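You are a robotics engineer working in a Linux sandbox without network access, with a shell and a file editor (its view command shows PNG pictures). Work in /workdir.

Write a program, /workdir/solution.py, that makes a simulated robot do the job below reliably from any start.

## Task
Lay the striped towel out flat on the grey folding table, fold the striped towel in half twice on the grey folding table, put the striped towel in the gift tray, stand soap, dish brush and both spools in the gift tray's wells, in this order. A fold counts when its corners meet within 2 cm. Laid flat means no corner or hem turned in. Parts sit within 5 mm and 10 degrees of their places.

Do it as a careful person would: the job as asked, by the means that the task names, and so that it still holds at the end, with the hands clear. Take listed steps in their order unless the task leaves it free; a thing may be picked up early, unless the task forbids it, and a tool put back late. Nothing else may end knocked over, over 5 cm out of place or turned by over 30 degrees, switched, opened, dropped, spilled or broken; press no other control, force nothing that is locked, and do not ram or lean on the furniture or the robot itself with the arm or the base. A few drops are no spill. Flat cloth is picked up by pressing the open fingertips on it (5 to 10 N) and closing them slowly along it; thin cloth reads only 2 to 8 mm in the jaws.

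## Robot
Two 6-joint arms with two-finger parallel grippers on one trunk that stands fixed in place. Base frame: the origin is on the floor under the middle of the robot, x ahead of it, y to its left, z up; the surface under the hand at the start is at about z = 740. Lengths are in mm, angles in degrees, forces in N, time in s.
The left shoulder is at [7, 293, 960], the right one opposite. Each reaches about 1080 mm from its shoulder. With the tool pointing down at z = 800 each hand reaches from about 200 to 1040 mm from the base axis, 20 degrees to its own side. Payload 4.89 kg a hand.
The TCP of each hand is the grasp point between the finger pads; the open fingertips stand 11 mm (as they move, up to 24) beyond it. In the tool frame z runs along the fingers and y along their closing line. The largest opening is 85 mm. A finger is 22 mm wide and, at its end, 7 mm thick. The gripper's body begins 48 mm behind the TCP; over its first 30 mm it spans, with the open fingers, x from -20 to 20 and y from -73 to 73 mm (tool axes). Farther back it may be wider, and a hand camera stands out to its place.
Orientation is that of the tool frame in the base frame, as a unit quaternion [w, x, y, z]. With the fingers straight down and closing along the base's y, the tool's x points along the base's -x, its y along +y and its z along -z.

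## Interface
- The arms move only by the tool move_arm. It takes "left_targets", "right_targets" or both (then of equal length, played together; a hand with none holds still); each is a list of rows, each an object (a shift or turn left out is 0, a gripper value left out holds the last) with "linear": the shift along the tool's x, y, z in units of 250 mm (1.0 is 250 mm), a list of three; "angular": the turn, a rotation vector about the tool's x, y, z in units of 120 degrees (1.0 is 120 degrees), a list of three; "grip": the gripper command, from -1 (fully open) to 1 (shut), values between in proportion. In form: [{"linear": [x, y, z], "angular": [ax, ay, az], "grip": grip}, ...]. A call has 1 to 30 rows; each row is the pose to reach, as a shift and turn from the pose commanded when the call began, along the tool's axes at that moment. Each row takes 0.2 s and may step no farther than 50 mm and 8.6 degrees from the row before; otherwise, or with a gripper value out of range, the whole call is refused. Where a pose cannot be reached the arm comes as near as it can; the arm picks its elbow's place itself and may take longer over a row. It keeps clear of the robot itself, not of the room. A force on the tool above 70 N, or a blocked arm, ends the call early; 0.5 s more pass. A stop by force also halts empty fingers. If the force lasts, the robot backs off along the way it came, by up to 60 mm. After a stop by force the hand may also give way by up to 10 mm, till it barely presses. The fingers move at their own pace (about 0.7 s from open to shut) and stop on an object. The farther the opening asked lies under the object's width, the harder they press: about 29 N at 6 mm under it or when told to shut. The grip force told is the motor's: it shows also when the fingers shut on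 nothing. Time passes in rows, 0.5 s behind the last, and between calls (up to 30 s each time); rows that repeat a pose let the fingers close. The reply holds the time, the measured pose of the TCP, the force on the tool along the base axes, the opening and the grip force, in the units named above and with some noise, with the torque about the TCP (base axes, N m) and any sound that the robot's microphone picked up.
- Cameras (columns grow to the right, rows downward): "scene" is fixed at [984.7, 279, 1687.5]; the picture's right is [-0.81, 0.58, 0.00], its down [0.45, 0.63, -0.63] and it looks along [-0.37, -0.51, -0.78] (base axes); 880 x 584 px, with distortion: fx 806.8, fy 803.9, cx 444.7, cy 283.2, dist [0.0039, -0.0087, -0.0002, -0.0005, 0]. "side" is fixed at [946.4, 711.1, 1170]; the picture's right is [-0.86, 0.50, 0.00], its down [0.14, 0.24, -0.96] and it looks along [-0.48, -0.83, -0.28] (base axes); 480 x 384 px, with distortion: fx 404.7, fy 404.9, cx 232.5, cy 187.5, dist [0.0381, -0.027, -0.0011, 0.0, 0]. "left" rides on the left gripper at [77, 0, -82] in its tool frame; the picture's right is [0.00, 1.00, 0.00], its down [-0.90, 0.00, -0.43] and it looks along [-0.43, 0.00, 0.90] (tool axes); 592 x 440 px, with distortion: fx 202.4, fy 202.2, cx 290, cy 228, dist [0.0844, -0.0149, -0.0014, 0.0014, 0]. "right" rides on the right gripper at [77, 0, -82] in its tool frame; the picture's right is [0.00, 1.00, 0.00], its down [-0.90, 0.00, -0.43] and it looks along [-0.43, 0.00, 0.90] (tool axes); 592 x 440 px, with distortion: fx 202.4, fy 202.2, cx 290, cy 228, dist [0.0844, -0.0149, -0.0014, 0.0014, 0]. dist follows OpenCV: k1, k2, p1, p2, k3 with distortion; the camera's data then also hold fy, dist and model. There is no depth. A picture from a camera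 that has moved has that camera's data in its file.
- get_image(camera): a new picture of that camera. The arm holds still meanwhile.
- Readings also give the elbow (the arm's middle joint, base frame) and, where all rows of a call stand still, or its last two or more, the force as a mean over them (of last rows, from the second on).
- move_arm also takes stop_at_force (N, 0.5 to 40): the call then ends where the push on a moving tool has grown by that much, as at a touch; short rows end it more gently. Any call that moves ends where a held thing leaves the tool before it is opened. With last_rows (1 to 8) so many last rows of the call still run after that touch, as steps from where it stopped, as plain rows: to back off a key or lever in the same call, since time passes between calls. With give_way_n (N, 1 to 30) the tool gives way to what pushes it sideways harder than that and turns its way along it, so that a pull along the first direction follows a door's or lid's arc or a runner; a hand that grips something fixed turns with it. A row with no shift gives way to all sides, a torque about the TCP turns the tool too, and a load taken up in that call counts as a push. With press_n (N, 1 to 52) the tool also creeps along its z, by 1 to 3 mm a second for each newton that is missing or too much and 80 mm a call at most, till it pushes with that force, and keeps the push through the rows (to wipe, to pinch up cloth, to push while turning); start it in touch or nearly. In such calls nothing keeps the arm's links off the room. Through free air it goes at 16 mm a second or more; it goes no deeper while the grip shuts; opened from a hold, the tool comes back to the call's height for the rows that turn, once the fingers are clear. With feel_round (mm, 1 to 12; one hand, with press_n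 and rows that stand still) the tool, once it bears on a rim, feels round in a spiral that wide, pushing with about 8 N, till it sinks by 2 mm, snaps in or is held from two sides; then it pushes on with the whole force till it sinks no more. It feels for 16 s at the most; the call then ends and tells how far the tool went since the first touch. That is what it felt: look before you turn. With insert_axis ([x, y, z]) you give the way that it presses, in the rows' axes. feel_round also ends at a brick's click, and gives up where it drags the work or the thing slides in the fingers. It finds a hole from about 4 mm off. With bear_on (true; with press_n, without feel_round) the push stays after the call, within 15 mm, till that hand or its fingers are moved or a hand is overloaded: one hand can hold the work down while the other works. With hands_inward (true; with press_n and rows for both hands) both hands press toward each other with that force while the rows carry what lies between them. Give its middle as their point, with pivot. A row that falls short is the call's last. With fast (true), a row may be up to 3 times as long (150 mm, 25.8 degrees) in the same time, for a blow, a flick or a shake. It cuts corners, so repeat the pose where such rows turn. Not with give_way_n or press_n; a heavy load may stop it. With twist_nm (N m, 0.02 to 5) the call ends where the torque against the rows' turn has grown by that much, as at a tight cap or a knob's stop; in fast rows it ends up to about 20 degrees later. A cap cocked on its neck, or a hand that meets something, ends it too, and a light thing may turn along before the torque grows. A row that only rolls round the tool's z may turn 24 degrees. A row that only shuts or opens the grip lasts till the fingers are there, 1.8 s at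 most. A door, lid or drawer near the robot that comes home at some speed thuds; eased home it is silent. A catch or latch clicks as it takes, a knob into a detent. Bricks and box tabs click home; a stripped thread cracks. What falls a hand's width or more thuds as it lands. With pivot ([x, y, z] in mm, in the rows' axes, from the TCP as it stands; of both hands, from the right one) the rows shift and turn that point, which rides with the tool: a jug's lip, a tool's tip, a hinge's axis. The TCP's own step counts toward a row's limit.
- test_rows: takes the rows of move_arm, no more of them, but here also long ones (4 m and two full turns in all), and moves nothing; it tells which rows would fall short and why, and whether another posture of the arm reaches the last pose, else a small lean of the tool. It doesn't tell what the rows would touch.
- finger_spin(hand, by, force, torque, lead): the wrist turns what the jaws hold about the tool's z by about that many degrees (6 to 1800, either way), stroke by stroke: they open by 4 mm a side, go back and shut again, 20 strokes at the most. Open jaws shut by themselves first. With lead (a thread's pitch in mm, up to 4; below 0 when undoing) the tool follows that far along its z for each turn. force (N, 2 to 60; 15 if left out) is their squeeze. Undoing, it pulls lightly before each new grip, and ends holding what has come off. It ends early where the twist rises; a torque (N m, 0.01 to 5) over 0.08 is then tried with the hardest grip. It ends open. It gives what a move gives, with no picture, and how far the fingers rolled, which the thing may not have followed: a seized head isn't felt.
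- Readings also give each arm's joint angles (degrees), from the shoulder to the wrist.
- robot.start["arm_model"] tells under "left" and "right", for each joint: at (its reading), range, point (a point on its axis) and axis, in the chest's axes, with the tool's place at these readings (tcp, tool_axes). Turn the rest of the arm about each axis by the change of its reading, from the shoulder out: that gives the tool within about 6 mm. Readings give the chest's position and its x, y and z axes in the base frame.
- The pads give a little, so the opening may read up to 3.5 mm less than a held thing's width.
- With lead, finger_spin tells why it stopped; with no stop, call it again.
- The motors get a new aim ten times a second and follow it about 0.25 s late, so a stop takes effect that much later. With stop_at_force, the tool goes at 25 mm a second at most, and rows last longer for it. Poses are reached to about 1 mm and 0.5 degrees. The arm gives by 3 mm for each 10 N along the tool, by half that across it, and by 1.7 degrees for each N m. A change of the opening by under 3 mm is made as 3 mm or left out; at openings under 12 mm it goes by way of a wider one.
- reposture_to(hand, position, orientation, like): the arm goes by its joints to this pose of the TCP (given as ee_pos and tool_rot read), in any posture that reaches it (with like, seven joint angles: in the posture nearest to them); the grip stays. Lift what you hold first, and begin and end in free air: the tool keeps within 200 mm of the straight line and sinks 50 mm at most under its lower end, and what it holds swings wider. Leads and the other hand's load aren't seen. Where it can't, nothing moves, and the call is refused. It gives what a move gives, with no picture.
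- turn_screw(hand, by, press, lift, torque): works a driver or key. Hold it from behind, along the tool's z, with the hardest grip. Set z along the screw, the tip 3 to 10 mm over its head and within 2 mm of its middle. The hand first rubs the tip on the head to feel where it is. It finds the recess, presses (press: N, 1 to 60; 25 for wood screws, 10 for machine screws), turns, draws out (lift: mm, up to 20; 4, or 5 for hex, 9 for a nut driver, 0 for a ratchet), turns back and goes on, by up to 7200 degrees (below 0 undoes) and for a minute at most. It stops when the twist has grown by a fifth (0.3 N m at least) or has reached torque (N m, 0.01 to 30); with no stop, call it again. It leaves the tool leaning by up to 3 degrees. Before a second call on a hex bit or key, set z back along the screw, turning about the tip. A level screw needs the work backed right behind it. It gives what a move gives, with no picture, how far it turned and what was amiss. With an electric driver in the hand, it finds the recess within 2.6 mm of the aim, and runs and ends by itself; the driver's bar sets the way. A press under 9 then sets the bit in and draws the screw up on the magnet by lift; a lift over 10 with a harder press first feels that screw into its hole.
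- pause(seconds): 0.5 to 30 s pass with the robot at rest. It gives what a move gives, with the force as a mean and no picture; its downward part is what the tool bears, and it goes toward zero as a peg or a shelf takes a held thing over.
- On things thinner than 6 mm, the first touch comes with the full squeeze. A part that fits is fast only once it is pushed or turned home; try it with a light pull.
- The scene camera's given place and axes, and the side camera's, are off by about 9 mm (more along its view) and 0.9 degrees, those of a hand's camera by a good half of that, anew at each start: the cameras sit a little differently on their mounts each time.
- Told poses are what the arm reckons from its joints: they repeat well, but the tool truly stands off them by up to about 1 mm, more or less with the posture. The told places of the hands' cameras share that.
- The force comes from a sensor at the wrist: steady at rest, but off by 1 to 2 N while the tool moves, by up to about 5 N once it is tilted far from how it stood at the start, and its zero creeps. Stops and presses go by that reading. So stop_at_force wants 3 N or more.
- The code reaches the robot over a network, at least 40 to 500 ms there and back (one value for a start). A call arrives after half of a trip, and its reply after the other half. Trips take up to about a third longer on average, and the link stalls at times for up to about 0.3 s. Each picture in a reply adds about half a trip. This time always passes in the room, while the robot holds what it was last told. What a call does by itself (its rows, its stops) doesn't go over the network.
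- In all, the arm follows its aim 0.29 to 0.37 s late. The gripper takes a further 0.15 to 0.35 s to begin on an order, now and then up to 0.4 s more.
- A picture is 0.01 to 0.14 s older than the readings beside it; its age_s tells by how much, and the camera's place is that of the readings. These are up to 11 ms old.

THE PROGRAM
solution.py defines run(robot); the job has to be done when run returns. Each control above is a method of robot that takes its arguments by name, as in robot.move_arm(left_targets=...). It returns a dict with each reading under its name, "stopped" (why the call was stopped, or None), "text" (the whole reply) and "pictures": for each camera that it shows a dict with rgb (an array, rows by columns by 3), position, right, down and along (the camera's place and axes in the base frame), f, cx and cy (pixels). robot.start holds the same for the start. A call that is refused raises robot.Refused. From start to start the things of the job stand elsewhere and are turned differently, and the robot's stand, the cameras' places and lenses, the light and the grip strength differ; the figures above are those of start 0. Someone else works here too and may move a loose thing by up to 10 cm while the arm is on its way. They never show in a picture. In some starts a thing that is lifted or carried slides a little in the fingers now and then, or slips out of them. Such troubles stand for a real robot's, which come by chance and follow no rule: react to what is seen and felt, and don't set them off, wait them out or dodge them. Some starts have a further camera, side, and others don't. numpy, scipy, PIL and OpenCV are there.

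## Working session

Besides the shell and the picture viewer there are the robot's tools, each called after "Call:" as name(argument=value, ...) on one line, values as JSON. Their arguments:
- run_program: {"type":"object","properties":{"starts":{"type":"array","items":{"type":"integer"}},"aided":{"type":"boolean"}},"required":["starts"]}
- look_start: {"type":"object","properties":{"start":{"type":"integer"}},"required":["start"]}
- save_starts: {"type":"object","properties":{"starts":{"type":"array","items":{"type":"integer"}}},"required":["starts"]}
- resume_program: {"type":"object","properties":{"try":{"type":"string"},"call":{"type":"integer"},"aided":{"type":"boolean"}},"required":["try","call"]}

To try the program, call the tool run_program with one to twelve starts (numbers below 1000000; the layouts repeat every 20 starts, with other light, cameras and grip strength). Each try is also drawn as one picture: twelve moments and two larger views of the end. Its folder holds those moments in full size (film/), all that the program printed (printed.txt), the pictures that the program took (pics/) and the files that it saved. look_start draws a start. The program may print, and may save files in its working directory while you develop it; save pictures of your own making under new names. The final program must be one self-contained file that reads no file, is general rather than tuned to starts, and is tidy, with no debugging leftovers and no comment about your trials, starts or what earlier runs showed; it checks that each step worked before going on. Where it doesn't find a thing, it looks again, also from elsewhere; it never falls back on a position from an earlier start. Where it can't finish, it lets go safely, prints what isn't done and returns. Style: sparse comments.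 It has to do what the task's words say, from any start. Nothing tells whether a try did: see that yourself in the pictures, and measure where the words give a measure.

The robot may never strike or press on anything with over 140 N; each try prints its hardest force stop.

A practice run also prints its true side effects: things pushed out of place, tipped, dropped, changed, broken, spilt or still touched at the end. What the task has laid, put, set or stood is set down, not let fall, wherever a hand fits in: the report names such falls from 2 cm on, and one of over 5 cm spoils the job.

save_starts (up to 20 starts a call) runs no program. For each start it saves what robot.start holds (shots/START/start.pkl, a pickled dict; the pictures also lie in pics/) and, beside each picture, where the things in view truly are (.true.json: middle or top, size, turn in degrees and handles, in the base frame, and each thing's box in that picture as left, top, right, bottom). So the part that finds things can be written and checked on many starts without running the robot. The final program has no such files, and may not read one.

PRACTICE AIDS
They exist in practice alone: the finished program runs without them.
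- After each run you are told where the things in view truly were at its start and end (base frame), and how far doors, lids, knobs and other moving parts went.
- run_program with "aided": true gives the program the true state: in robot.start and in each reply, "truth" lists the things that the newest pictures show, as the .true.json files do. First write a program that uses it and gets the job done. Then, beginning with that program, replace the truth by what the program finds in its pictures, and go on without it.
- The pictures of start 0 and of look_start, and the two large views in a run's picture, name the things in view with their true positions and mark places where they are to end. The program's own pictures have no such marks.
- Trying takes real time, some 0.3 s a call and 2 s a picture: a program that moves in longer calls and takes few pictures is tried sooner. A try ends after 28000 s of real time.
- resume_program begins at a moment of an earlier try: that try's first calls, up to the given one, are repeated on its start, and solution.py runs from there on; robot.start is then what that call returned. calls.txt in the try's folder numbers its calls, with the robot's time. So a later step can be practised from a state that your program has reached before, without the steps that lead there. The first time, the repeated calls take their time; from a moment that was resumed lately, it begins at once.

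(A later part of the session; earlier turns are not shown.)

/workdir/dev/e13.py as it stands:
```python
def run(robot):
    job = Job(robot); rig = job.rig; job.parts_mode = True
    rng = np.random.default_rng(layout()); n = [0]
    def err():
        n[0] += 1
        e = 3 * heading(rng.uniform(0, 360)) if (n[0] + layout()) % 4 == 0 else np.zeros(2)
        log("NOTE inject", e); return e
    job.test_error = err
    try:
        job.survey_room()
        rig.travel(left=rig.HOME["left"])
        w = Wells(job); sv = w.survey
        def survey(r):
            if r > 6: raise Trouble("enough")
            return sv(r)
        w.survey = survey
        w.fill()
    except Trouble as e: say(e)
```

```bash
cd /workdir; wc -l src/*.py dev/debug.py dev/e9.py dev/e13.py; cat src/10_base.py src/20_rig.py
```

```text
   58 src/10_base.py
  215 src/20_rig.py
   83 src/30_camera.py
   72 src/40_tray.py
  207 src/50_towel.py
  120 src/55_parts.py
  405 src/60_job.py
  152 src/70_wells.py
   97 dev/debug.py
   27 dev/e9.py
   18 dev/e13.py
 1454 total
"""Flatten and fold the striped towel, lay it in the gift tray and stand the four parts in the wells."""
from functools import cached_property
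from itertools import combinations, permutations, product

import cv2
import numpy as np
from scipy import ndimage
from scipy.optimize import least_squares
from scipy.spatial.transform import Rotation

HANDS = ("left", "right")
SIDE = {"left": 1, "right": -1}
X, Y, Z = np.eye(3)
TABLE = 740.0


class Trouble(Exception):
    pass


def vec(*values):
    return np.array(values, float)


def unit(v):
    return np.asarray(v, float) / (np.linalg.norm(v) + 1e-12)


def length(v):
    return float(np.linalg.norm(v))


def at_height(p, z):
    return vec(p[0], p[1], z)


def heading(deg):
    return vec(np.cos(np.radians(deg)), np.sin(np.radians(deg)))


def bearing(v):
    return float(np.degrees(np.arctan2(v[1], v[0])))


def wrap(deg):
    return (deg + 180) % 360 - 180


def turn(axis, deg):
    x, y, z = unit(axis)
    K = np.array([[0, -z, y], [z, 0, -x], [-y, x, 0]])
    return np.eye(3) + np.sin(np.radians(deg)) * K + (1 - np.cos(np.radians(deg))) * K @ K


def down(yaw=0.0):
    return turn(Z, yaw) @ np.diag([-1.0, 1.0, -1.0])


def pose(p, yaw=0.0, lean=(0, 0), opening=np.nan):
    """TCP, yaw, the way and angle by which the wrist leans off the vertical, and the opening (nan keeps it)."""
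    return vec(*p, yaw, lean[0], lean[1], opening)


def moved(base, by=(0, 0, 0), opening=np.nan):
    return vec(*(base[:3] + by), *base[3:6], opening)


def axes_of(p):
    return turn((-p[5], p[4], 0), np.hypot(p[4], p[5])) @ down(p[3])


def tip_reach(opening):
    """How far the fingertips stand beyond the TCP."""
    return np.sqrt(57 ** 2 - (opening / 2 - 5) ** 2) - 32.3


class Arm:
    JOINTS = [0, 1, 3, 4, 5, 6]

    def __init__(self, start, hand):
        model, chest, axes = start["arm_model"][hand], np.array(start["chest position"]), np.array(start["chest axes"])
        self.zero = np.array(model["at"])[self.JOINTS]
        self.range = np.array(model["range"])[self.JOINTS]
        self.point = chest + np.array(model["point"])[self.JOINTS] @ axes
        self.axis = np.array([unit(a) for a in np.array(model["axis"])[self.JOINTS] @ axes])
        self.tcp = chest + np.array(model["tcp"]) @ axes
        self.tool = (np.array(model["tool_axes"]) @ axes).T

    def forward(self, q):
        R, t, points, axes = np.eye(3), np.zeros(3), [], []
        for p, a, angle in zip(self.point, self.axis, q - self.zero):
            points.append(R @ p + t)
            axes.append(R @ a)
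            S = turn(a, angle)
            R, t = R @ S, R @ (p - S @ p) + t
        return R @ self.tcp + t, R @ self.tool, np.array(points), np.array(axes)

    def solve(self, target, q):
        R = axes_of(target)
        for _ in range(25):
            tcp, tool, points, axes = self.forward(q)
            error = np.r_[target[:3] - tcp, 200 * Rotation.from_matrix(R @ tool.T).as_rotvec()]
            if length(error) < 1:
                inside = np.all((q > self.range[:, 0] + 3) & (q < self.range[:, 1] - 3))
                return q if inside and q[2] > 17 and abs(np.sin(np.radians(q[4]))) > 0.25 else None
            J = np.r_[np.cross(axes, tcp - points).T, 200 * axes.T]
            step = np.degrees(np.linalg.solve(J.T @ J + 20 * np.eye(6), J.T @ error))
            q = q + step * min(1, 23 / np.abs(step).max())

    def spheres(self, q, opening):
        """Spheres (x, y, z, radius) round the arm and hand; the last eight are the fingertips."""
        tcp, tool, (_, shoulder, elbow, wrist1, wrist2, _), _ = self.forward(q)
        out, head, tip = unit(wrist1 - wrist2), tcp - 242 * tool[:, 2], tip_reach(opening)
        links = [(shoulder, elbow - 131 * out, 62), (elbow - 131 * out, elbow + 15 * out, 62), (elbow, wrist1, 48),
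                 (wrist1 + 15 * out, wrist2, 46), (wrist2 - 20 * unit(head - wrist2), head, 46)]
        hand = [((0, 0, -265), (0, 0, -100), 44), ((40, 0, -105), (80, 0, -90), 27), ((-45, 0, -105), (-45, 0, -65), 27)]
        hand += [((0, s * 35, -70), (0, s * (opening / 2 + 14), -35), 19) for s in (-1, 1)]
        hand += [((0, s * (opening / 2 + 4), tip - 32), (0, s * (opening / 2 + 1), tip - 10), 11) for s in (-1, 1)]
        links += [(tcp + tool @ a, tcp + tool @ b, r) for a, b, r in hand]
        return np.vstack([np.c_[np.linspace(a, b, n), np.full(n, r)] for a, b, r in links
                          for n in [2 + int(length(b - a) / r / 0.7)]])


def gap(a, b):
    return (np.linalg.norm(a[:, None, :3] - b[None, :, :3], axis=2) - a[:, None, 3] - b[None, :, 3]).min()


def interpolate(start, legs, pace, angle):
    """Rows of poses along straight legs; each leg maps hands to poses."""
    rows, now = [], dict(start)
    for leg in legs:
        goal = {h: np.where(np.isnan(leg[h]), now[h], leg[h]) if h in leg else now[h] for h in HANDS}
        steps = max(max(length(d[:3]) / pace, length(d[3:6]) / angle) for d in (goal[h] - now[h] for h in HANDS))
        n = max(1, int(np.ceil(steps - 1e-3)))
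        rows += [{h: np.r_[now[h][:6] + i / n * (goal[h] - now[h])[:6], goal[h][6]] for h in HANDS} for i in range(1, n + 1)]
        now = goal
    return rows


class Rig:
    """Moves the hands by absolute poses, plans clear ways and takes pictures."""

    HOME = {"left": pose((400, 420, 1020)), "right": pose((400, -330, 1020))}

    def __init__(self, robot):
        self.robot, self.state = robot, robot.start
        self.arms = {h: Arm(robot.start, h) for h in HANDS}
        self.mounts = {h: np.zeros(6) for h in HANDS}
        self.aim, self.sunk = {}, {h: 0.0 for h in HANDS}
        for h in HANDS:
            self.aim[h] = pose((0, 0, 0), opening=self.width(h) if self.width(h) > 12 else 0)
            self.sync(h)
        self.back = np.inf
        self.wall = min((s[:, 1] - s[:, 3]).min() for s in [self.arms["right"].spheres(self.joints("right"), 85)]) - 20

    def at(self, hand):
        return np.array(self.state[hand + "_ee_pos"], float)

    def axes(self, hand):
        return Rotation.from_quat(np.roll(self.state[hand + "_tool_rot"], -1)).as_matrix()

    def width(self, hand):
        return self.state[hand + "_gripper_width"]

    def force(self, hand):
        return np.array(self.state[hand + "_force"], float)

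    def joints(self, hand):
        return np.array(self.state[hand + "_joint angles"], float)[Arm.JOINTS]

    def commanded(self, hand):
        return self.at(hand) + self.sunk[hand] * self.axes(hand)[:, 2]

    def sync(self, hand):
        R, old = self.axes(hand), self.aim[hand]
        lean = -unit(R[:2, 2]) * np.degrees(np.arccos(np.clip(-R[2, 2], -1, 1)))
        yaw = bearing((turn((lean[1], -lean[0], 0), length(lean)) @ R)[:, 1]) - 90
        self.aim[hand] = pose(self.commanded(hand), old[3] + wrap(yaw - old[3]), lean, old[6])

    def move(self, *legs, pace=45.0, hold=0, **options):
        """Runs the legs; returns why the robot stopped early, if it did."""
        hands = [h for h in HANDS if any(h in leg for leg in legs)]
        rows = interpolate(self.aim, legs, pace, 7.5)
        rows += rows[-1:] * hold
        for chunk in np.array_split(rows, -(-len(rows) // 30)):
            targets = {}
            for h in hands:
                p, R = self.commanded(h), self.axes(h)
                targets[h + "_targets"] = [
                    {"linear": (R.T @ (row[h][:3] - p) / 250).tolist(),
                     "angular": (np.degrees(Rotation.from_matrix(R.T @ axes_of(row[h])).as_rotvec()) / 120).tolist(),
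                     "grip": float(np.clip(1 - row[h][6] / 42.5, -1, 1))} for row in chunk]
            self.state = self.robot.move_arm(**targets, **options)
            stopped = self.state["stopped"]
            for h in hands:
                self.aim[h], self.sunk[h] = chunk[-1][h], 0.3 * options.get("press_n", 0)
                off = length(self.at(h) - self.aim[h][:3]) > 8 or np.trace(self.axes(h).T @ axes_of(self.aim[h])) < 2.995
                if off or stopped or "press_n" in options:
                    self.sync(h)
                if off and not stopped and "press_n" not in options:
                    stopped = "fell short"
            if stopped:
                return stopped

    def must(self, *legs, **options):
        stopped = self.move(*legs, **options)
        if stopped:
            raise Trouble(f"a move ended early ({stopped})")

    def grip(self, **openings):
        self.move({h: moved(self.aim[h], opening=w) for h, w in openings.items()})

    def clearance(self, *legs, things=None, enough=-np.inf, skip=0):
        """The least room along the legs, leaving out the first `skip` of them; -inf if out of reach."""
        q, now, least = {h: self.joints(h) for h in HANDS}, self.aim, np.inf
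        bodies = {h: self.arms[h].spheres(q[h], now[h][6]) for h in HANDS}
        for k, leg in enumerate(legs):
            rows = interpolate(now, [leg], *((250, 50) if k < skip else (50, 16)))
            for row in rows:
                for h in leg:
                    q[h] = self.arms[h].solve(row[h], q[h])
                    if q[h] is None:
                        return -np.inf
                    if k >= skip or row is rows[-1]:
                        bodies[h] = self.arms[h].spheres(q[h], row[h][6])
                if k >= skip or (row is rows[-1] and k == skip - 1):
                    both = np.vstack([bodies[h] for h in leg])
                    least = min(least, gap(*bodies.values()), (both[:, 1] - both[:, 3]).min() - self.wall, self.back - (both[:, 0] + both[:, 3]).max(),
                                *((bodies[h][:-8, 2] - bodies[h][:-8, 3]).min() - TABLE + 8 for h in leg),
                                np.inf if things is None else gap(both, things) + 8)
                    if least < enough:
                        return least
            now = rows[-1]
        return least

    def travel(self, floor=TABLE + 130, **goals):
        """Takes hands to poses by a way that is clear, over the height `floor`; the other hand makes room if need be."""
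        def raised(p):
            return moved(p, Z * max(0, floor - p[2]))

        ends = {h: raised(p) for h, p in goals.items()}
        rise = {h: raised(self.aim[h]) for h in HANDS if self.aim[h][2] < floor - 5}
        for h in ends:
            ends[h][6] = goals[h][6]
        singles = [{h: p} for h, p in ends.items()]
        away = {h: self.HOME[h] for h in HANDS if h not in goals}
        routes = [[ends], singles, singles[::-1], [{**away, **ends}], [away, ends], [self.HOME, ends],
                  *([{h: self.HOME[h]}, self.HOME, *order] for h in HANDS for order in (singles, singles[::-1]))]
        sink = {h: p for h, p in goals.items() if p[2] < floor}
        for need in (25, 8, 0):
            for route in routes:
                legs = [leg for leg in (*route, sink) if leg]
                if self.clearance(*([rise] if rise else []), *legs, enough=need, skip=bool(rise)) >= need:
                    return self.must(*([rise] if rise else []), *legs)
        raise Trouble("no clear way for the hands")

    def view_pose(self, hand, target, distance, yaw=0.0, lean=(0, 0)):
        """A pose from which the target shows in the part of the picture that the fingers leave free."""
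        R = axes_of(pose(target, yaw, lean))
        return pose(target - R @ (distance * unit((-0.15, 0, 1)) + vec(77, 0, -82)), yaw, lean, 85)

    def look(self, hand):
        return View(self.robot.get_image(camera=hand)["pictures"][hand], hand, self.mounts, self.width(hand))

    def look_at(self, target, options):
        """A view of the target by the first of the options (hand, distance, yaw, lean) that has room."""
        for hand, *how in options:
            goal, other = self.view_pose(hand, target, *how), HANDS[hand == "left"]
            if self.clearance({hand: goal, other: self.HOME[other]}, skip=1) > 15:
                self.travel(**{hand: goal})
                return self.look(hand)
```

```bash
cd /workdir; cat src/60_job.py
```

```text
class Job:
    def __init__(self, robot):
        self.rig = Rig(robot)

    def survey_room(self):
        """Finds the tray, calibrates both hand cameras on it, and finds the wall and the table's near edge."""
        rig = self.rig
        views = [View(rig.state["pictures"][h], h, rig.mounts) for h in HANDS if h in rig.state.get("pictures", {})]
        sights = [Tray.sight(v) for v in views]
        for hand, x, y in (("right", 520, -300), ("left", 560, 0), ("right", 700, -300), ("left", 560, 300)):
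            if max((s[1] for s in sights), default=0) > 0.65:
                break
            rig.travel(**{hand: pose((x, y, 1060), opening=85)})
            views.append(rig.look(hand))
            sights.append(Tray.sight(views[-1]))
        self.tray, fit = max(sights, key=lambda s: s[1])
        if fit < 0.5:
            raise Trouble("the gift tray was not found")
        for attempt in range(3):
            middle = self.tray.world(vec(35, 0, Tray.PLATE))
            plans = [("right", 300, 0, (0, 0)), ("right", 230, 0, (-20, 10)), ("right", 250, 80, (0, 20)), ("right", 230, 140, (-15, 5)),
                     ("left", 300, 0, (0, 25)), ("left", 270, 80, (-10, 35)), ("left", 250, -70, (-15, 20))]
            for hand, distance, yaw, lean in plans:
                views.append(rig.look_at(middle, [(hand, distance + k, yaw, np.add(lean, (-k / 5, k / 3))) for k in (0, 25, 50)]))
            rig.travel(left=pose(at_height(middle[:2] + (60, 370), 1020), opening=85), right=pose(at_height(middle[:2] - (60, 0), 1060), opening=85))
            views = [v for v in views if v] + [rig.look(h) for h in HANDS]
            tray, fit = self.tray.refine(views, rig.mounts)
            if fit > 0.7:
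                self.tray = tray
                break
            self.tray, views = Tray.sight(views[-1])[0], []
            rig.mounts.update({h: np.zeros(6) for h in HANDS})
        else:
            raise Trouble("the cameras could not be checked against the tray")
        x, y = self.tray.place[:2]
        rig.wall = y - 128 - self.step_in(views, (x + 50, y - 140), -Y, 450, 150, 1)
        self.edge = x - 127 - self.step_in(views, (x - 135, y + 150), -X, 250, 250, -1)
        rig.back = self.edge + 690
        self.middle = vec(np.clip(560, self.edge + 200, self.edge + 330), y + 126 + LONG / 2 + 65)

    def find_tray(self, views):
        """Follows the tray, which may have been pushed."""
        tray, fit = self.tray.refine(views, reaches=(8, 5, 3, 2.5))
        self.note("tray %s %.2f" % (tray.place - self.tray.place, fit))
        if fit < 0.45:
            tray, fit = max((Tray.sight(v)[0].refine(views) for v in views), key=lambda f: f[1])
        if fit > 0.45:
            self.tray = tray

    @staticmethod
    def step_in(views, origin, way, far, wide, sign):
        """How far from the origin, along the way, a straight line crosses at which the table turns brighter (sign 1) or darker."""
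        points = at_height(origin, TABLE) + np.arange(0, far, 2)[:, None, None] * way + np.arange(-wide, wide, 4)[:, None] * np.cross(way, Z)
        rises = []
        for view in views:
            values, seen = view.sample(view.log.mean(2), points)
            rises.append(np.where(seen[6:] & seen[:-6], sign * (values[6:] - values[:-6]), np.nan))
        rises = np.ma.masked_invalid(np.hstack(rises))
        return 2 * np.argmax(np.ma.median(rises, axis=1).filled(0) * (rises.count(1) > 40)) + 6

    def off_table(self, points):
        return (points[..., 0] < self.edge - 10) | (points[..., 1] < self.tray.place[1] - 110)

    def see_towel(self, near=None, hands=HANDS):
        """Looks with the given hands, and again from elsewhere until all of the towel shows."""
        rig, views = self.rig, []
        centre, cloth = self.middle if near is None else near, None
        for shift in ((0, 0), (0, 0), (-130, 0), (130, 0), (0, 200), (0, -200)):
            for k in (1, 0.9, 0.8, 0.6, 0.4):
                x, y = k * (centre + shift) + (1 - k) * vec(500, 0)
                goals = {h: pose((x + 35, y + SIDE[h] * 120 * (len(hands) - 1), 1010), opening=85) for h in hands}
                if rig.clearance(goals, skip=1) > 10:
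                    rig.travel(**goals)
                    views += [rig.look(h) for h in hands]
                    break
            cloth = Cloth(views, self.middle, vec(380, 460), self.off_table)
            if cloth.whole or (len(hands) == 1 and cloth.area > 4000):
                break
            if cloth.area > 1000:
                centre = (cloth.points.min(0) + cloth.points.max(0)) / 2
        if cloth.area < 4000:
            raise Trouble("the striped towel was not found")
        cloth.views = views
        return cloth

    def pinch(self, grasps, force=8, thick=False, to=0):
        """Presses the open fingertips on the cloth and closes them; grasps map hands to (pose, slide while closing)."""
        rig = self.rig
        rig.must({h: pose(at_height(p, TABLE + tip_reach(p[6]) + (16 if thick else 7)), p[3], opening=p[6]) for h, (p, _) in grasps.items()}, pace=30)
        rig.move({h: moved(rig.aim[h]) for h in grasps}, hold=7 if thick else 3, press_n=force)
        rig.move(*({h: moved(rig.aim[h], at_height(np.multiply(t, slide), (tip_reach(w) - tip_reach(p[6])) / 2), w)
                    for h, (p, slide) in grasps.items() for w in [p[6] + t * (to - p[6])]} for t in (0.25, 0.5, 0.75, 1, 1)), press_n=force)
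        return all(rig.width(h) > 0.8 for h in grasps)

    def stroke(self, places, shifts, force=5):
        """Presses the shut fingertips on the cloth at two places and slides them by the shifts; a hand with none pins the cloth."""
        rig, options = self.rig, []
        for order, turned in product(((0, 1), (1, 0)), product((0, 60, -60), repeat=2)):
            start = {h: pose(at_height(places[i], TABLE + tip_reach(0) + 7), yaw, opening=0) for h, i, yaw in zip(HANDS, order, turned)}
            end = {h: moved(start[h], at_height(shifts[i], 0)) for h, i in zip(HANDS, order)}
            options.append((min(rig.clearance(start, end, skip=1, enough=0), 25) - sum(map(abs, turned)) / 30, order, start))
            if options[-1][0] > 20:
                break
        room, order, start = max(options, key=lambda o: o[0])
        if room < 0 or min(self.tray.distance(np.add(places, shifts))) < 20:
            return False
        rig.travel(TABLE + 70, **{h: moved(p, 30 * Z, 0) for h, p in start.items()})
        rig.must(start, pace=30)
        sliding = {h: at_height(shifts[i], 0) for h, i in zip(HANDS, order) if length(shifts[i])}
        for h in set(HANDS) - set(sliding):
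            rig.move({h: moved(rig.aim[h])}, hold=5, press_n=16, bear_on=True)
        rig.move({h: moved(rig.aim[h]) for h in sliding}, hold=3, press_n=force)
        rig.move({h: moved(rig.aim[h], shift) for h, shift in sliding.items()}, pace=8, hold=1, press_n=force)
        rig.move({h: moved(rig.aim[h], 45 * Z) for h in HANDS}, pace=25)
        return True

    def let_go(self, hands=HANDS):
        rig = self.rig
        rig.grip(**{h: max(50, rig.aim[h][6]) for h in hands})
        rig.move({h: moved(rig.aim[h], Z * max(0, TABLE + 130 - rig.aim[h][2])) for h in hands})

    def grasp_poses(self, xy, yaws, opening):
        if self.tray.distance(xy) < opening / 2 + 22 or xy[0] < self.edge + 25:
            return []
        return [pose(at_height(xy, TABLE + 40), yaw, opening=opening) for yaw in sorted(yaws, key=abs) if abs(yaw) < 215]

    def hang_out(self, cloth, corners, skip):
        """Hangs the towel from a corner or tip and draws it out, so that the corner across from it trails."""
        rig = self.rig
        places = [(c.at(30, 15), c.along, True) for c in corners if c.score > 0.86] + [(*cloth.spot(t, 44), False) for t in cloth.tips()]
        for k in range(0, 90, 15):
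            x, start = max(520, self.edge + 135) - k, max(self.tray.place[1] + 165, -90) + k
            top = pose((x, start, 1250))
            if rig.clearance({"left": moved(top, 12 * Z), "right": rig.HOME["right"]}, skip=1) > 5:
                break
        options = []
        for xy, way, corner in places:
            for grasp in self.grasp_poses(xy, bearing(way) + vec(-270, -90, 90, 270), 44) if xy is not None else ():
                if rig.clearance({"left": grasp, "right": rig.HOME["right"]}, {"left": top}, skip=1, enough=5) > 5:
                    options.append((grasp, corner))
                    break
        if not options:
            raise Trouble("no part of the towel can be reached")
        grasp, corner = options[skip % len(options)]
        rig.travel(left=moved(grasp, 60 * Z, 44), right=rig.HOME["right"])
        # At a corner, light and narrow pinches come first: they tend to take the top layer alone.
        for force, opening in [(5, 32), (3, 26), (3, 38), (6, 22)] * corner + [(9, 44)]:
            held = self.pinch({"left": (moved(grasp, opening=opening), (0, 0))}, force, thick=True)
            self.note("corner pinch %d %.1f" % (force, rig.width("left")))
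            if held and (rig.width("left") < 3.1 or force == 9):
                break
            rig.move(*({"left": moved(rig.aim["left"], opening=w)} for w in (opening / 2, opening, opening)), press_n=force)
            rig.move({"left": moved(grasp, 10 * Z)})
        else:
            return False
        rise = moved(rig.aim["left"], 140 * Z)
        if rig.move({"left": rise}, {"left": top}, pace=40, hold=4):
            return False
        path = [{"left": pose((x, start + ahead, z))} for ahead, z in ((15, 1215), (150, 1150), (530, TABLE + 105))]
        return not rig.move(*path, pace=36) and rig.width("left") > 0.8

    def take_trailing_tip(self):
        rig = self.rig
        held = rig.at("left")[:2]
        cloth, beyond = self.see_towel(held - (0, 350), ["right"]), held + (0, 150)
        tip = cloth.points[np.linalg.norm(cloth.points - beyond, axis=1).argmax()]
        corners = [c for c in cloth.corners() if c.score > 0.84 and length(c.xy - beyond) > length(tip - beyond) - 40]
        self.note("trailing", cloth, corners)
        xy, way = cloth.spot(corners[0].xy if corners else tip, 44, unit(held - tip))
        for grasp in self.grasp_poses(xy, [wrap(bearing(way) - 90)], 44) if xy is not None else ():
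            if rig.clearance({"right": moved(grasp, 90 * Z, 44)}, {"right": grasp}, enough=5) > 5:
                rig.must({"right": moved(grasp, 90 * Z, 44)})
                return self.pinch({"right": (grasp, 22 * way)}, thick=True)

    def take_pair(self, cloth, ends):
        """Pinches a hem at both ends; gives the side, along x, on which the towel will hang from the hands."""
        rig, options = self.rig, []
        places = [(c.at(37, 10), c.along) if c.score else cloth.spot(c.at(25, 8), 40, c.along) for c in ends]
        if any(xy is None for xy, _ in places):
            return 0
        for order in ((0, 1), (1, 0)):
            choices = []
            for h, i in zip(HANDS, order):
                xy, way = places[i]
                yaw = wrap(bearing(way) + 90 * SIDE[h])
                choices.append(self.grasp_poses(xy, [yaw, yaw - 360 * np.sign(yaw)], 40))
            for pair in product(*choices):
                grasps = dict(zip(HANDS, pair))
                span = length(pair[0][:2] - pair[1][:2]) - 45
                room = rig.clearance(grasps, {h: moved(p, 100 * Z) for h, p in grasps.items()}, self.holding(span, self.middle, 1040), skip=1, enough=5)
                if room > 5:
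                    options.append((abs(pair[0][3]) + abs(pair[1][3]) - 3 * min(room, 30), order, grasps))
        if not options:
            return 0
        _, order, grasps = min(options, key=lambda o: o[0])
        rig.travel(**{h: moved(p, 60 * Z, 40) for h, p in grasps.items()})
        if not self.pinch({h: (grasps[h], 20 * places[i][1]) for h, i in zip(HANDS, order)}, thick=not ends[1].score):
            return 0
        yaw = grasps[HANDS[order.index(0)]][3]
        return np.sign(ends[0].inward @ heading(yaw))

    @staticmethod
    def holding(span, xy, z, lean=0):
        return {h: pose((xy[0], xy[1] + SIDE[h] * span / 2, z), 0, (lean, 0)) for h in HANDS}

    def stretch_and_lay(self, side, across=False, over=False):
        """Draws the towel taut between the hands and drags it down so that it trails to the given side; gives the span."""
        rig = self.rig
        span = length(rig.at("left")[:2] - rig.at("right")[:2]) - 5
        x, y = self.middle + (0, 30 * across)
        if rig.move({h: moved(rig.aim[h], Z * max(0, TABLE + 125 - rig.aim[h][2])) for h in HANDS}, self.holding(span, (x, y), 1045), pace=36):
            return 0
        if "force" not in str(rig.move(self.holding(480, (x, y), 1045), pace=5, stop_at_force=3.5)) or min(map(rig.width, HANDS)) < 0.8:
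            return 0
        span = rig.at("left")[1] - rig.at("right")[1] - 4
        self.note("span %.0f" % span)
        end = x - side * (WIDE / 2 - 20)
        for run, lean in ((390, 0), (390, -12), (390, -24), (340, -24), (280, -24)):
            path = [self.holding(span, (max(end + side * run * k, 270), y), z, lean * k)
                    for k, z in ((1, 1015), (0.62, 955), (0.08, TABLE + 72), (0, TABLE + 62))]
            if rig.clearance(*path, enough=0) > 0:
                break
        if rig.move(path[0], pace=30, hold=2) or rig.move(*path[1:], pace=30):
            return 0
        if over:
            rig.move(self.holding(span - 20, (end - side * 25, y), TABLE + 40), pace=12)
            return span
        # The last bit goes back and inward, which sweeps the hanging corners out from under the hem.
        if rig.move(self.holding(span - 50, (end + side * 12, y), TABLE + 29), pace=12):
            return 0
        rig.move({h: moved(rig.aim[h]) for h in HANDS}, hold=4, press_n=6)
        spread = ((0, 8, 12), (0, 16, 24), (0, 24, 36), (0, 30, 46), (8, 37, 46), (15, 44, 46), (22, 50, 46), (27, 53, 46))
        rig.move(*({h: moved(rig.aim[h], vec(-side * back, SIDE[h] * out, tip_reach(w) - tip_reach(0)), w) for h in HANDS}
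                   for back, out, w in spread), press_n=6)
        return span

    def flatten(self):
        rig, hung, stalls, best, last = self.rig, 0, 0, 0, None
        for attempt in range(24):
            cloth, under = self.see_towel(), False
            ring = cloth.sheet()
            self.note("flatten %d %.2f" % (attempt, cloth.area / LONG / WIDE), cloth, cloth.corners())
            if ring is not None:
                ring, under = self.smooth(ring)
                if ring is not None:
                    return ring
                cloth = self.see_towel()
            corners = cloth.corners()
            stalls, best = (0, cloth.area) if cloth.area > 1.04 * best else (stalls + 1, best)
            good = [c for c in corners if c.score > 0.85]
            pairs = [(a.score + b.score + length(a.xy - b.xy) / LONG, (a, b))
                     for a, b in combinations(good, 2) if a.hem == b.hem and 190 < length(a.xy - b.xy) < LONG + 20]
            for corner in good:
                end, run = cloth.hem_end(corner)
                if run > 290:
                    pairs.append((corner.score + 0.7 + run / LONG, (corner, end)))
            side = 0
            for _, ends in sorted(pairs, key=lambda p: 0.1 * (p[1][0].hem == last) - p[0]) if stalls < 2 + 2 * (best > 0.9 * LONG * WIDE) else ():
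                side = self.take_pair(cloth, ends)
                if side or rig.aim["left"][6] == 0:
                    self.note("pair %s %s side %d under %d" % (ends[0].xy, ends[1].xy, side, under))
                    last = ends[0].hem
                    break
            if side:
                self.stretch_and_lay(-side if under else side, over=under)
            elif rig.aim["left"][6] > 0:
                if self.hang_out(cloth, corners, hung // 2) and self.take_trailing_tip():
                    self.stretch_and_lay(1, across=True)
                hung, stalls, best, last = hung + 1, 0, 0, None
            self.put_down()
        raise Trouble("the towel could not be laid flat")

    def close_ups(self, places, level=TABLE + 2):
        """The cloth round each of the places as seen from close above; None where no hand gets there."""
        rig, found = self.rig, [None] * len(places)
        for pair in np.argsort([p[0] for p in places]).reshape(-1, 2):
            hands = dict(zip(HANDS, sorted(pair, key=lambda i: -places[i][1])))
            goals = {h: rig.view_pose(h, at_height(places[i], level), 165) for h, i in hands.items()}
            if rig.clearance(goals, skip=1) > 15:
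                rig.travel(TABLE + 60, **goals)
                views = {i: rig.look(h) for h, i in hands.items()}
            else:
                views = {i: rig.look_at(at_height(places[i], level), [(k, 165, 0, (lean, 0)) for lean in (0, -20, 20) for k in (h, HANDS[h == "left"])])
                         for h, i in hands.items()}
            for i, view in views.items():
                found[i] = view and Cloth([view], places[i], 100, step=1, level=level)
        return found

    def smooth(self, sheet):
        """Strokes the open towel flat and square; gives its corners or None, and whether a corner is caught under it."""
        full, tries = np.linalg.norm(sheet[:, None] - sheet, axis=2), np.zeros(4)
        ring = sheet
        for attempt in range(12):
            cloths = self.close_ups(ring)
            seen = [cloth and next((c for c in cloth.corners() if c.score > 0.8 and length(c.xy - p) < 45 and c.inward @ (sheet.mean(0) - p) > 60), None)
                    for cloth, p in zip(cloths, sheet)]
            whole = [i for i, c in enumerate(seen) if c and c.whole]
            if None in cloths or not whole:
                break
            sheet = sheet + np.median([seen[i].xy - sheet[i] for i in whole], axis=0)
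            ring = np.array([c.xy if i in whole else p for i, (c, p) in enumerate(zip(seen, sheet))])
            short = full - np.linalg.norm(ring[:, None] - ring, axis=2)
            self.note("smooth %s whole %s" % (short[np.triu_indices(4, 1)].round(), whole))
            inner = ring + 12 * np.array([unit(sheet.mean(0) - p) for p in ring])
            if len(whole) < 4:
                i = min(set(range(4)) - set(whole), key=lambda i: tries[i])
                if tries[i] == 2 or not len(cloths[i].points):
                    break
                tries[i] += 1
                cut = min(cloths[i].points - ring[i], key=length)
                self.note("flap %d %s" % (i, cut))
                way = unit(cut + (inner[i] - ring[i]) / 2)
                flap = (2 * length(cut) + 8) * way
                done = self.stroke([ring[i] + flap, ring[i] + 240 * unit(way + unit(inner[i] - ring[i]))], [-flap - 4 * way, vec(0, 0)], 4)
            elif short.max() > 2.5 + 0.5 * attempt:
                pair = np.unravel_index(short.argmax(), short.shape)
                apart = (short.max() / 2 + 6) * unit(ring[pair[0]] - ring[pair[1]])
                done = self.stroke(inner[list(pair)], [apart, -apart])
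            else:
                pack = Pack(self.see_towel())
                widths = [np.ptp(pack.extent(1, u)) - WIDE for u in np.linspace(pack.low[0] + 25, pack.high[0] - 25, 9)]
                lengths = [np.ptp(pack.extent(0, v, 32)) - LONG for v in np.linspace(pack.low[1] + 45, pack.high[1] - 45, 4)]
                self.note("edges %s %s" % (np.round(widths), np.round(lengths)))
                return ring if min(widths) > -10 and min(lengths) > -16 else None, False
            if not done:
                break
        return None, tries.any() and len(whole) < 4

    def see_pack(self, level, near=None):
        if near is None:
            points = self.see_towel().points
            near = (points.min(0) + points.max(0)) / 2
        view = self.rig.look_at(at_height(near, level), [(h, 290, 0, (lean, 0)) for lean in (0, -20) for h in HANDS[::-1]])
        cloth = view and Cloth([view], near, 220, self.off_table, 1, level)
        return Pack(cloth) if cloth and cloth.area > 4000 else None

    @staticmethod
    def lay_path(hold, end, toward, hang, drag, lean, floor=TABLE):
        """Poses that lift a towel which hangs by `hang`, drag it down along `toward` and end at `end`."""
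        middle, across = np.mean([p[:2] for p in hold.values()], axis=0), vec(-toward[1], toward[0])
        spin = wrap(4 * (bearing(toward) - next(iter(hold.values()))[3])) / 4
        path = [{h: pose(at_height(p, floor + hang + 60), p[3]) for h, p in hold.items()}]
        for back, height, tilt in ((hang + drag + 35, hang + 55, 0), (hang + drag - 55, hang + 10, 0.2), (30, 52, 0.9), (0, 35, 1)):
            path.append({h: pose(at_height(end - back * toward + (turn(Z, spin)[:2, :2] @ (p[:2] - middle) @ across) * across, floor + height),
                                 p[3] + spin, tilt * lean * toward) for h, p in hold.items()})
        return path

    def fold(self, places, line, toward, centre, half, opening, force):
        """Pinches the middle line, lifts the towel so that its halves hang together, and lays it over."""
        rig, options, hang = self.rig, [], half - opening / 2 + 5
        for hands, shift, *turns in product(permutations(HANDS, len(places)), (0, 40), *[(0, -180, 180)] * len(places)):
            hold = {h: pose(at_height(p, TABLE + 40), wrap(2 * bearing(line)) / 2 + t, opening=opening) for h, p, t in zip(hands, places, turns)}
            path = self.lay_path(hold, centre + (half / 2 - 7 - shift) * toward, toward, hang, 55, 40)
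            path.append({h: moved(p, -45 * axes_of(p)[:, 2]) for h, p in path[-1].items()})
            room = rig.clearance({**rig.HOME, **hold}, *path, skip=1, enough=3)
            options.append((min(room, 30) - (shift + sum(abs(p[3]) for p in hold.values())) / 20 if room > 3 else -np.inf, hold, path))
        room, hold, path = max(options, key=lambda o: o[0])
        if room == -np.inf:
            return False
        rig.travel(**{**rig.HOME, **{h: moved(p, 50 * Z, opening) for h, p in hold.items()}})
        if not self.pinch({h: (p, (0, 0)) for h, p in hold.items()}, force, thick=half < 150):
            return False
        self.note("pinched")
        if rig.move(*path[:2], pace=25, hold=3) or min(map(rig.width, hold)) < 0.8:
            return False
        self.note("hanging")
        if rig.move(*path[2:-1], pace=22):
            return False
        self.note("laid")
        rig.grip(**{h: 24 for h in hold})
        rig.move(path[-1], pace=15)
        return True

    def stow(self, pack, hem, grip=63):
        """Takes the packet by its last crease, with one finger of each hand on it and one beside it, and lays it in the bay."""
        rig, opening, inward = self.rig, grip + 10, pack.across
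        bay, toward = self.tray.world(at_height(Tray.BAY[0], 0))[:2], -self.tray.turn[:2, 0]
        hold = {h: pose(at_height(pack.at(u, hem - 124 + grip - opening / 2), TABLE + 40), bearing(inward) - 90 * SIDE[h], opening=opening)
                for h, u in (("left", pack.high[0] - 22), ("right", pack.low[0] + 24))}
        rig.travel(**{h: moved(p, 50 * Z, opening) for h, p in hold.items()})
        if not self.pinch({h: (p, opening / 2 * inward) for h, p in hold.items()}, thick=True):
            return False
        self.note("stow pinched")
        path = self.lay_path({h: moved(rig.aim[h]) for h in HANDS}, bay + (72 - grip) * toward, toward, 139 - grip, 50, 0, Tray.FLOOR)
        up = [{h: moved(p, rise * Z) for h, p in path[i].items()} for i, rise in ((0, 30), (1, 30), (1, 14), (2, 10))]
        if rig.move(up[0], pace=25, hold=3) or rig.move(*up[1:3], pace=30, hold=3) or rig.move(up[3], *path[3:], pace=22):
            return False
        rig.move({h: moved(rig.aim[h]) for h in HANDS}, hold=5, press_n=6)
        rig.move(*({h: moved(rig.aim[h], at_height(w / 2 * toward, tip_reach(w) - tip_reach(0)), w) for h in HANDS}
                   for w in np.linspace(16, grip + 4, 4)), press_n=6)
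        rig.move({h: moved(rig.aim[h], 90 * Z) for h in HANDS})
        return True

    def put_down(self):
        """Lowers whatever cloth the hands still hold, opens them and lifts them clear."""
        rig = self.rig
        holding = [h for h in HANDS if rig.aim[h][6] == 0 and rig.width(h) > 0.8 and rig.aim[h][2] > TABLE + 60]
        if holding:
            rig.move({h: moved(rig.aim[h], (TABLE + 60 - rig.aim[h][2]) * Z) for h in holding}, pace=35)
        self.let_go()

    def note(self, *a, **k):
        pass
```

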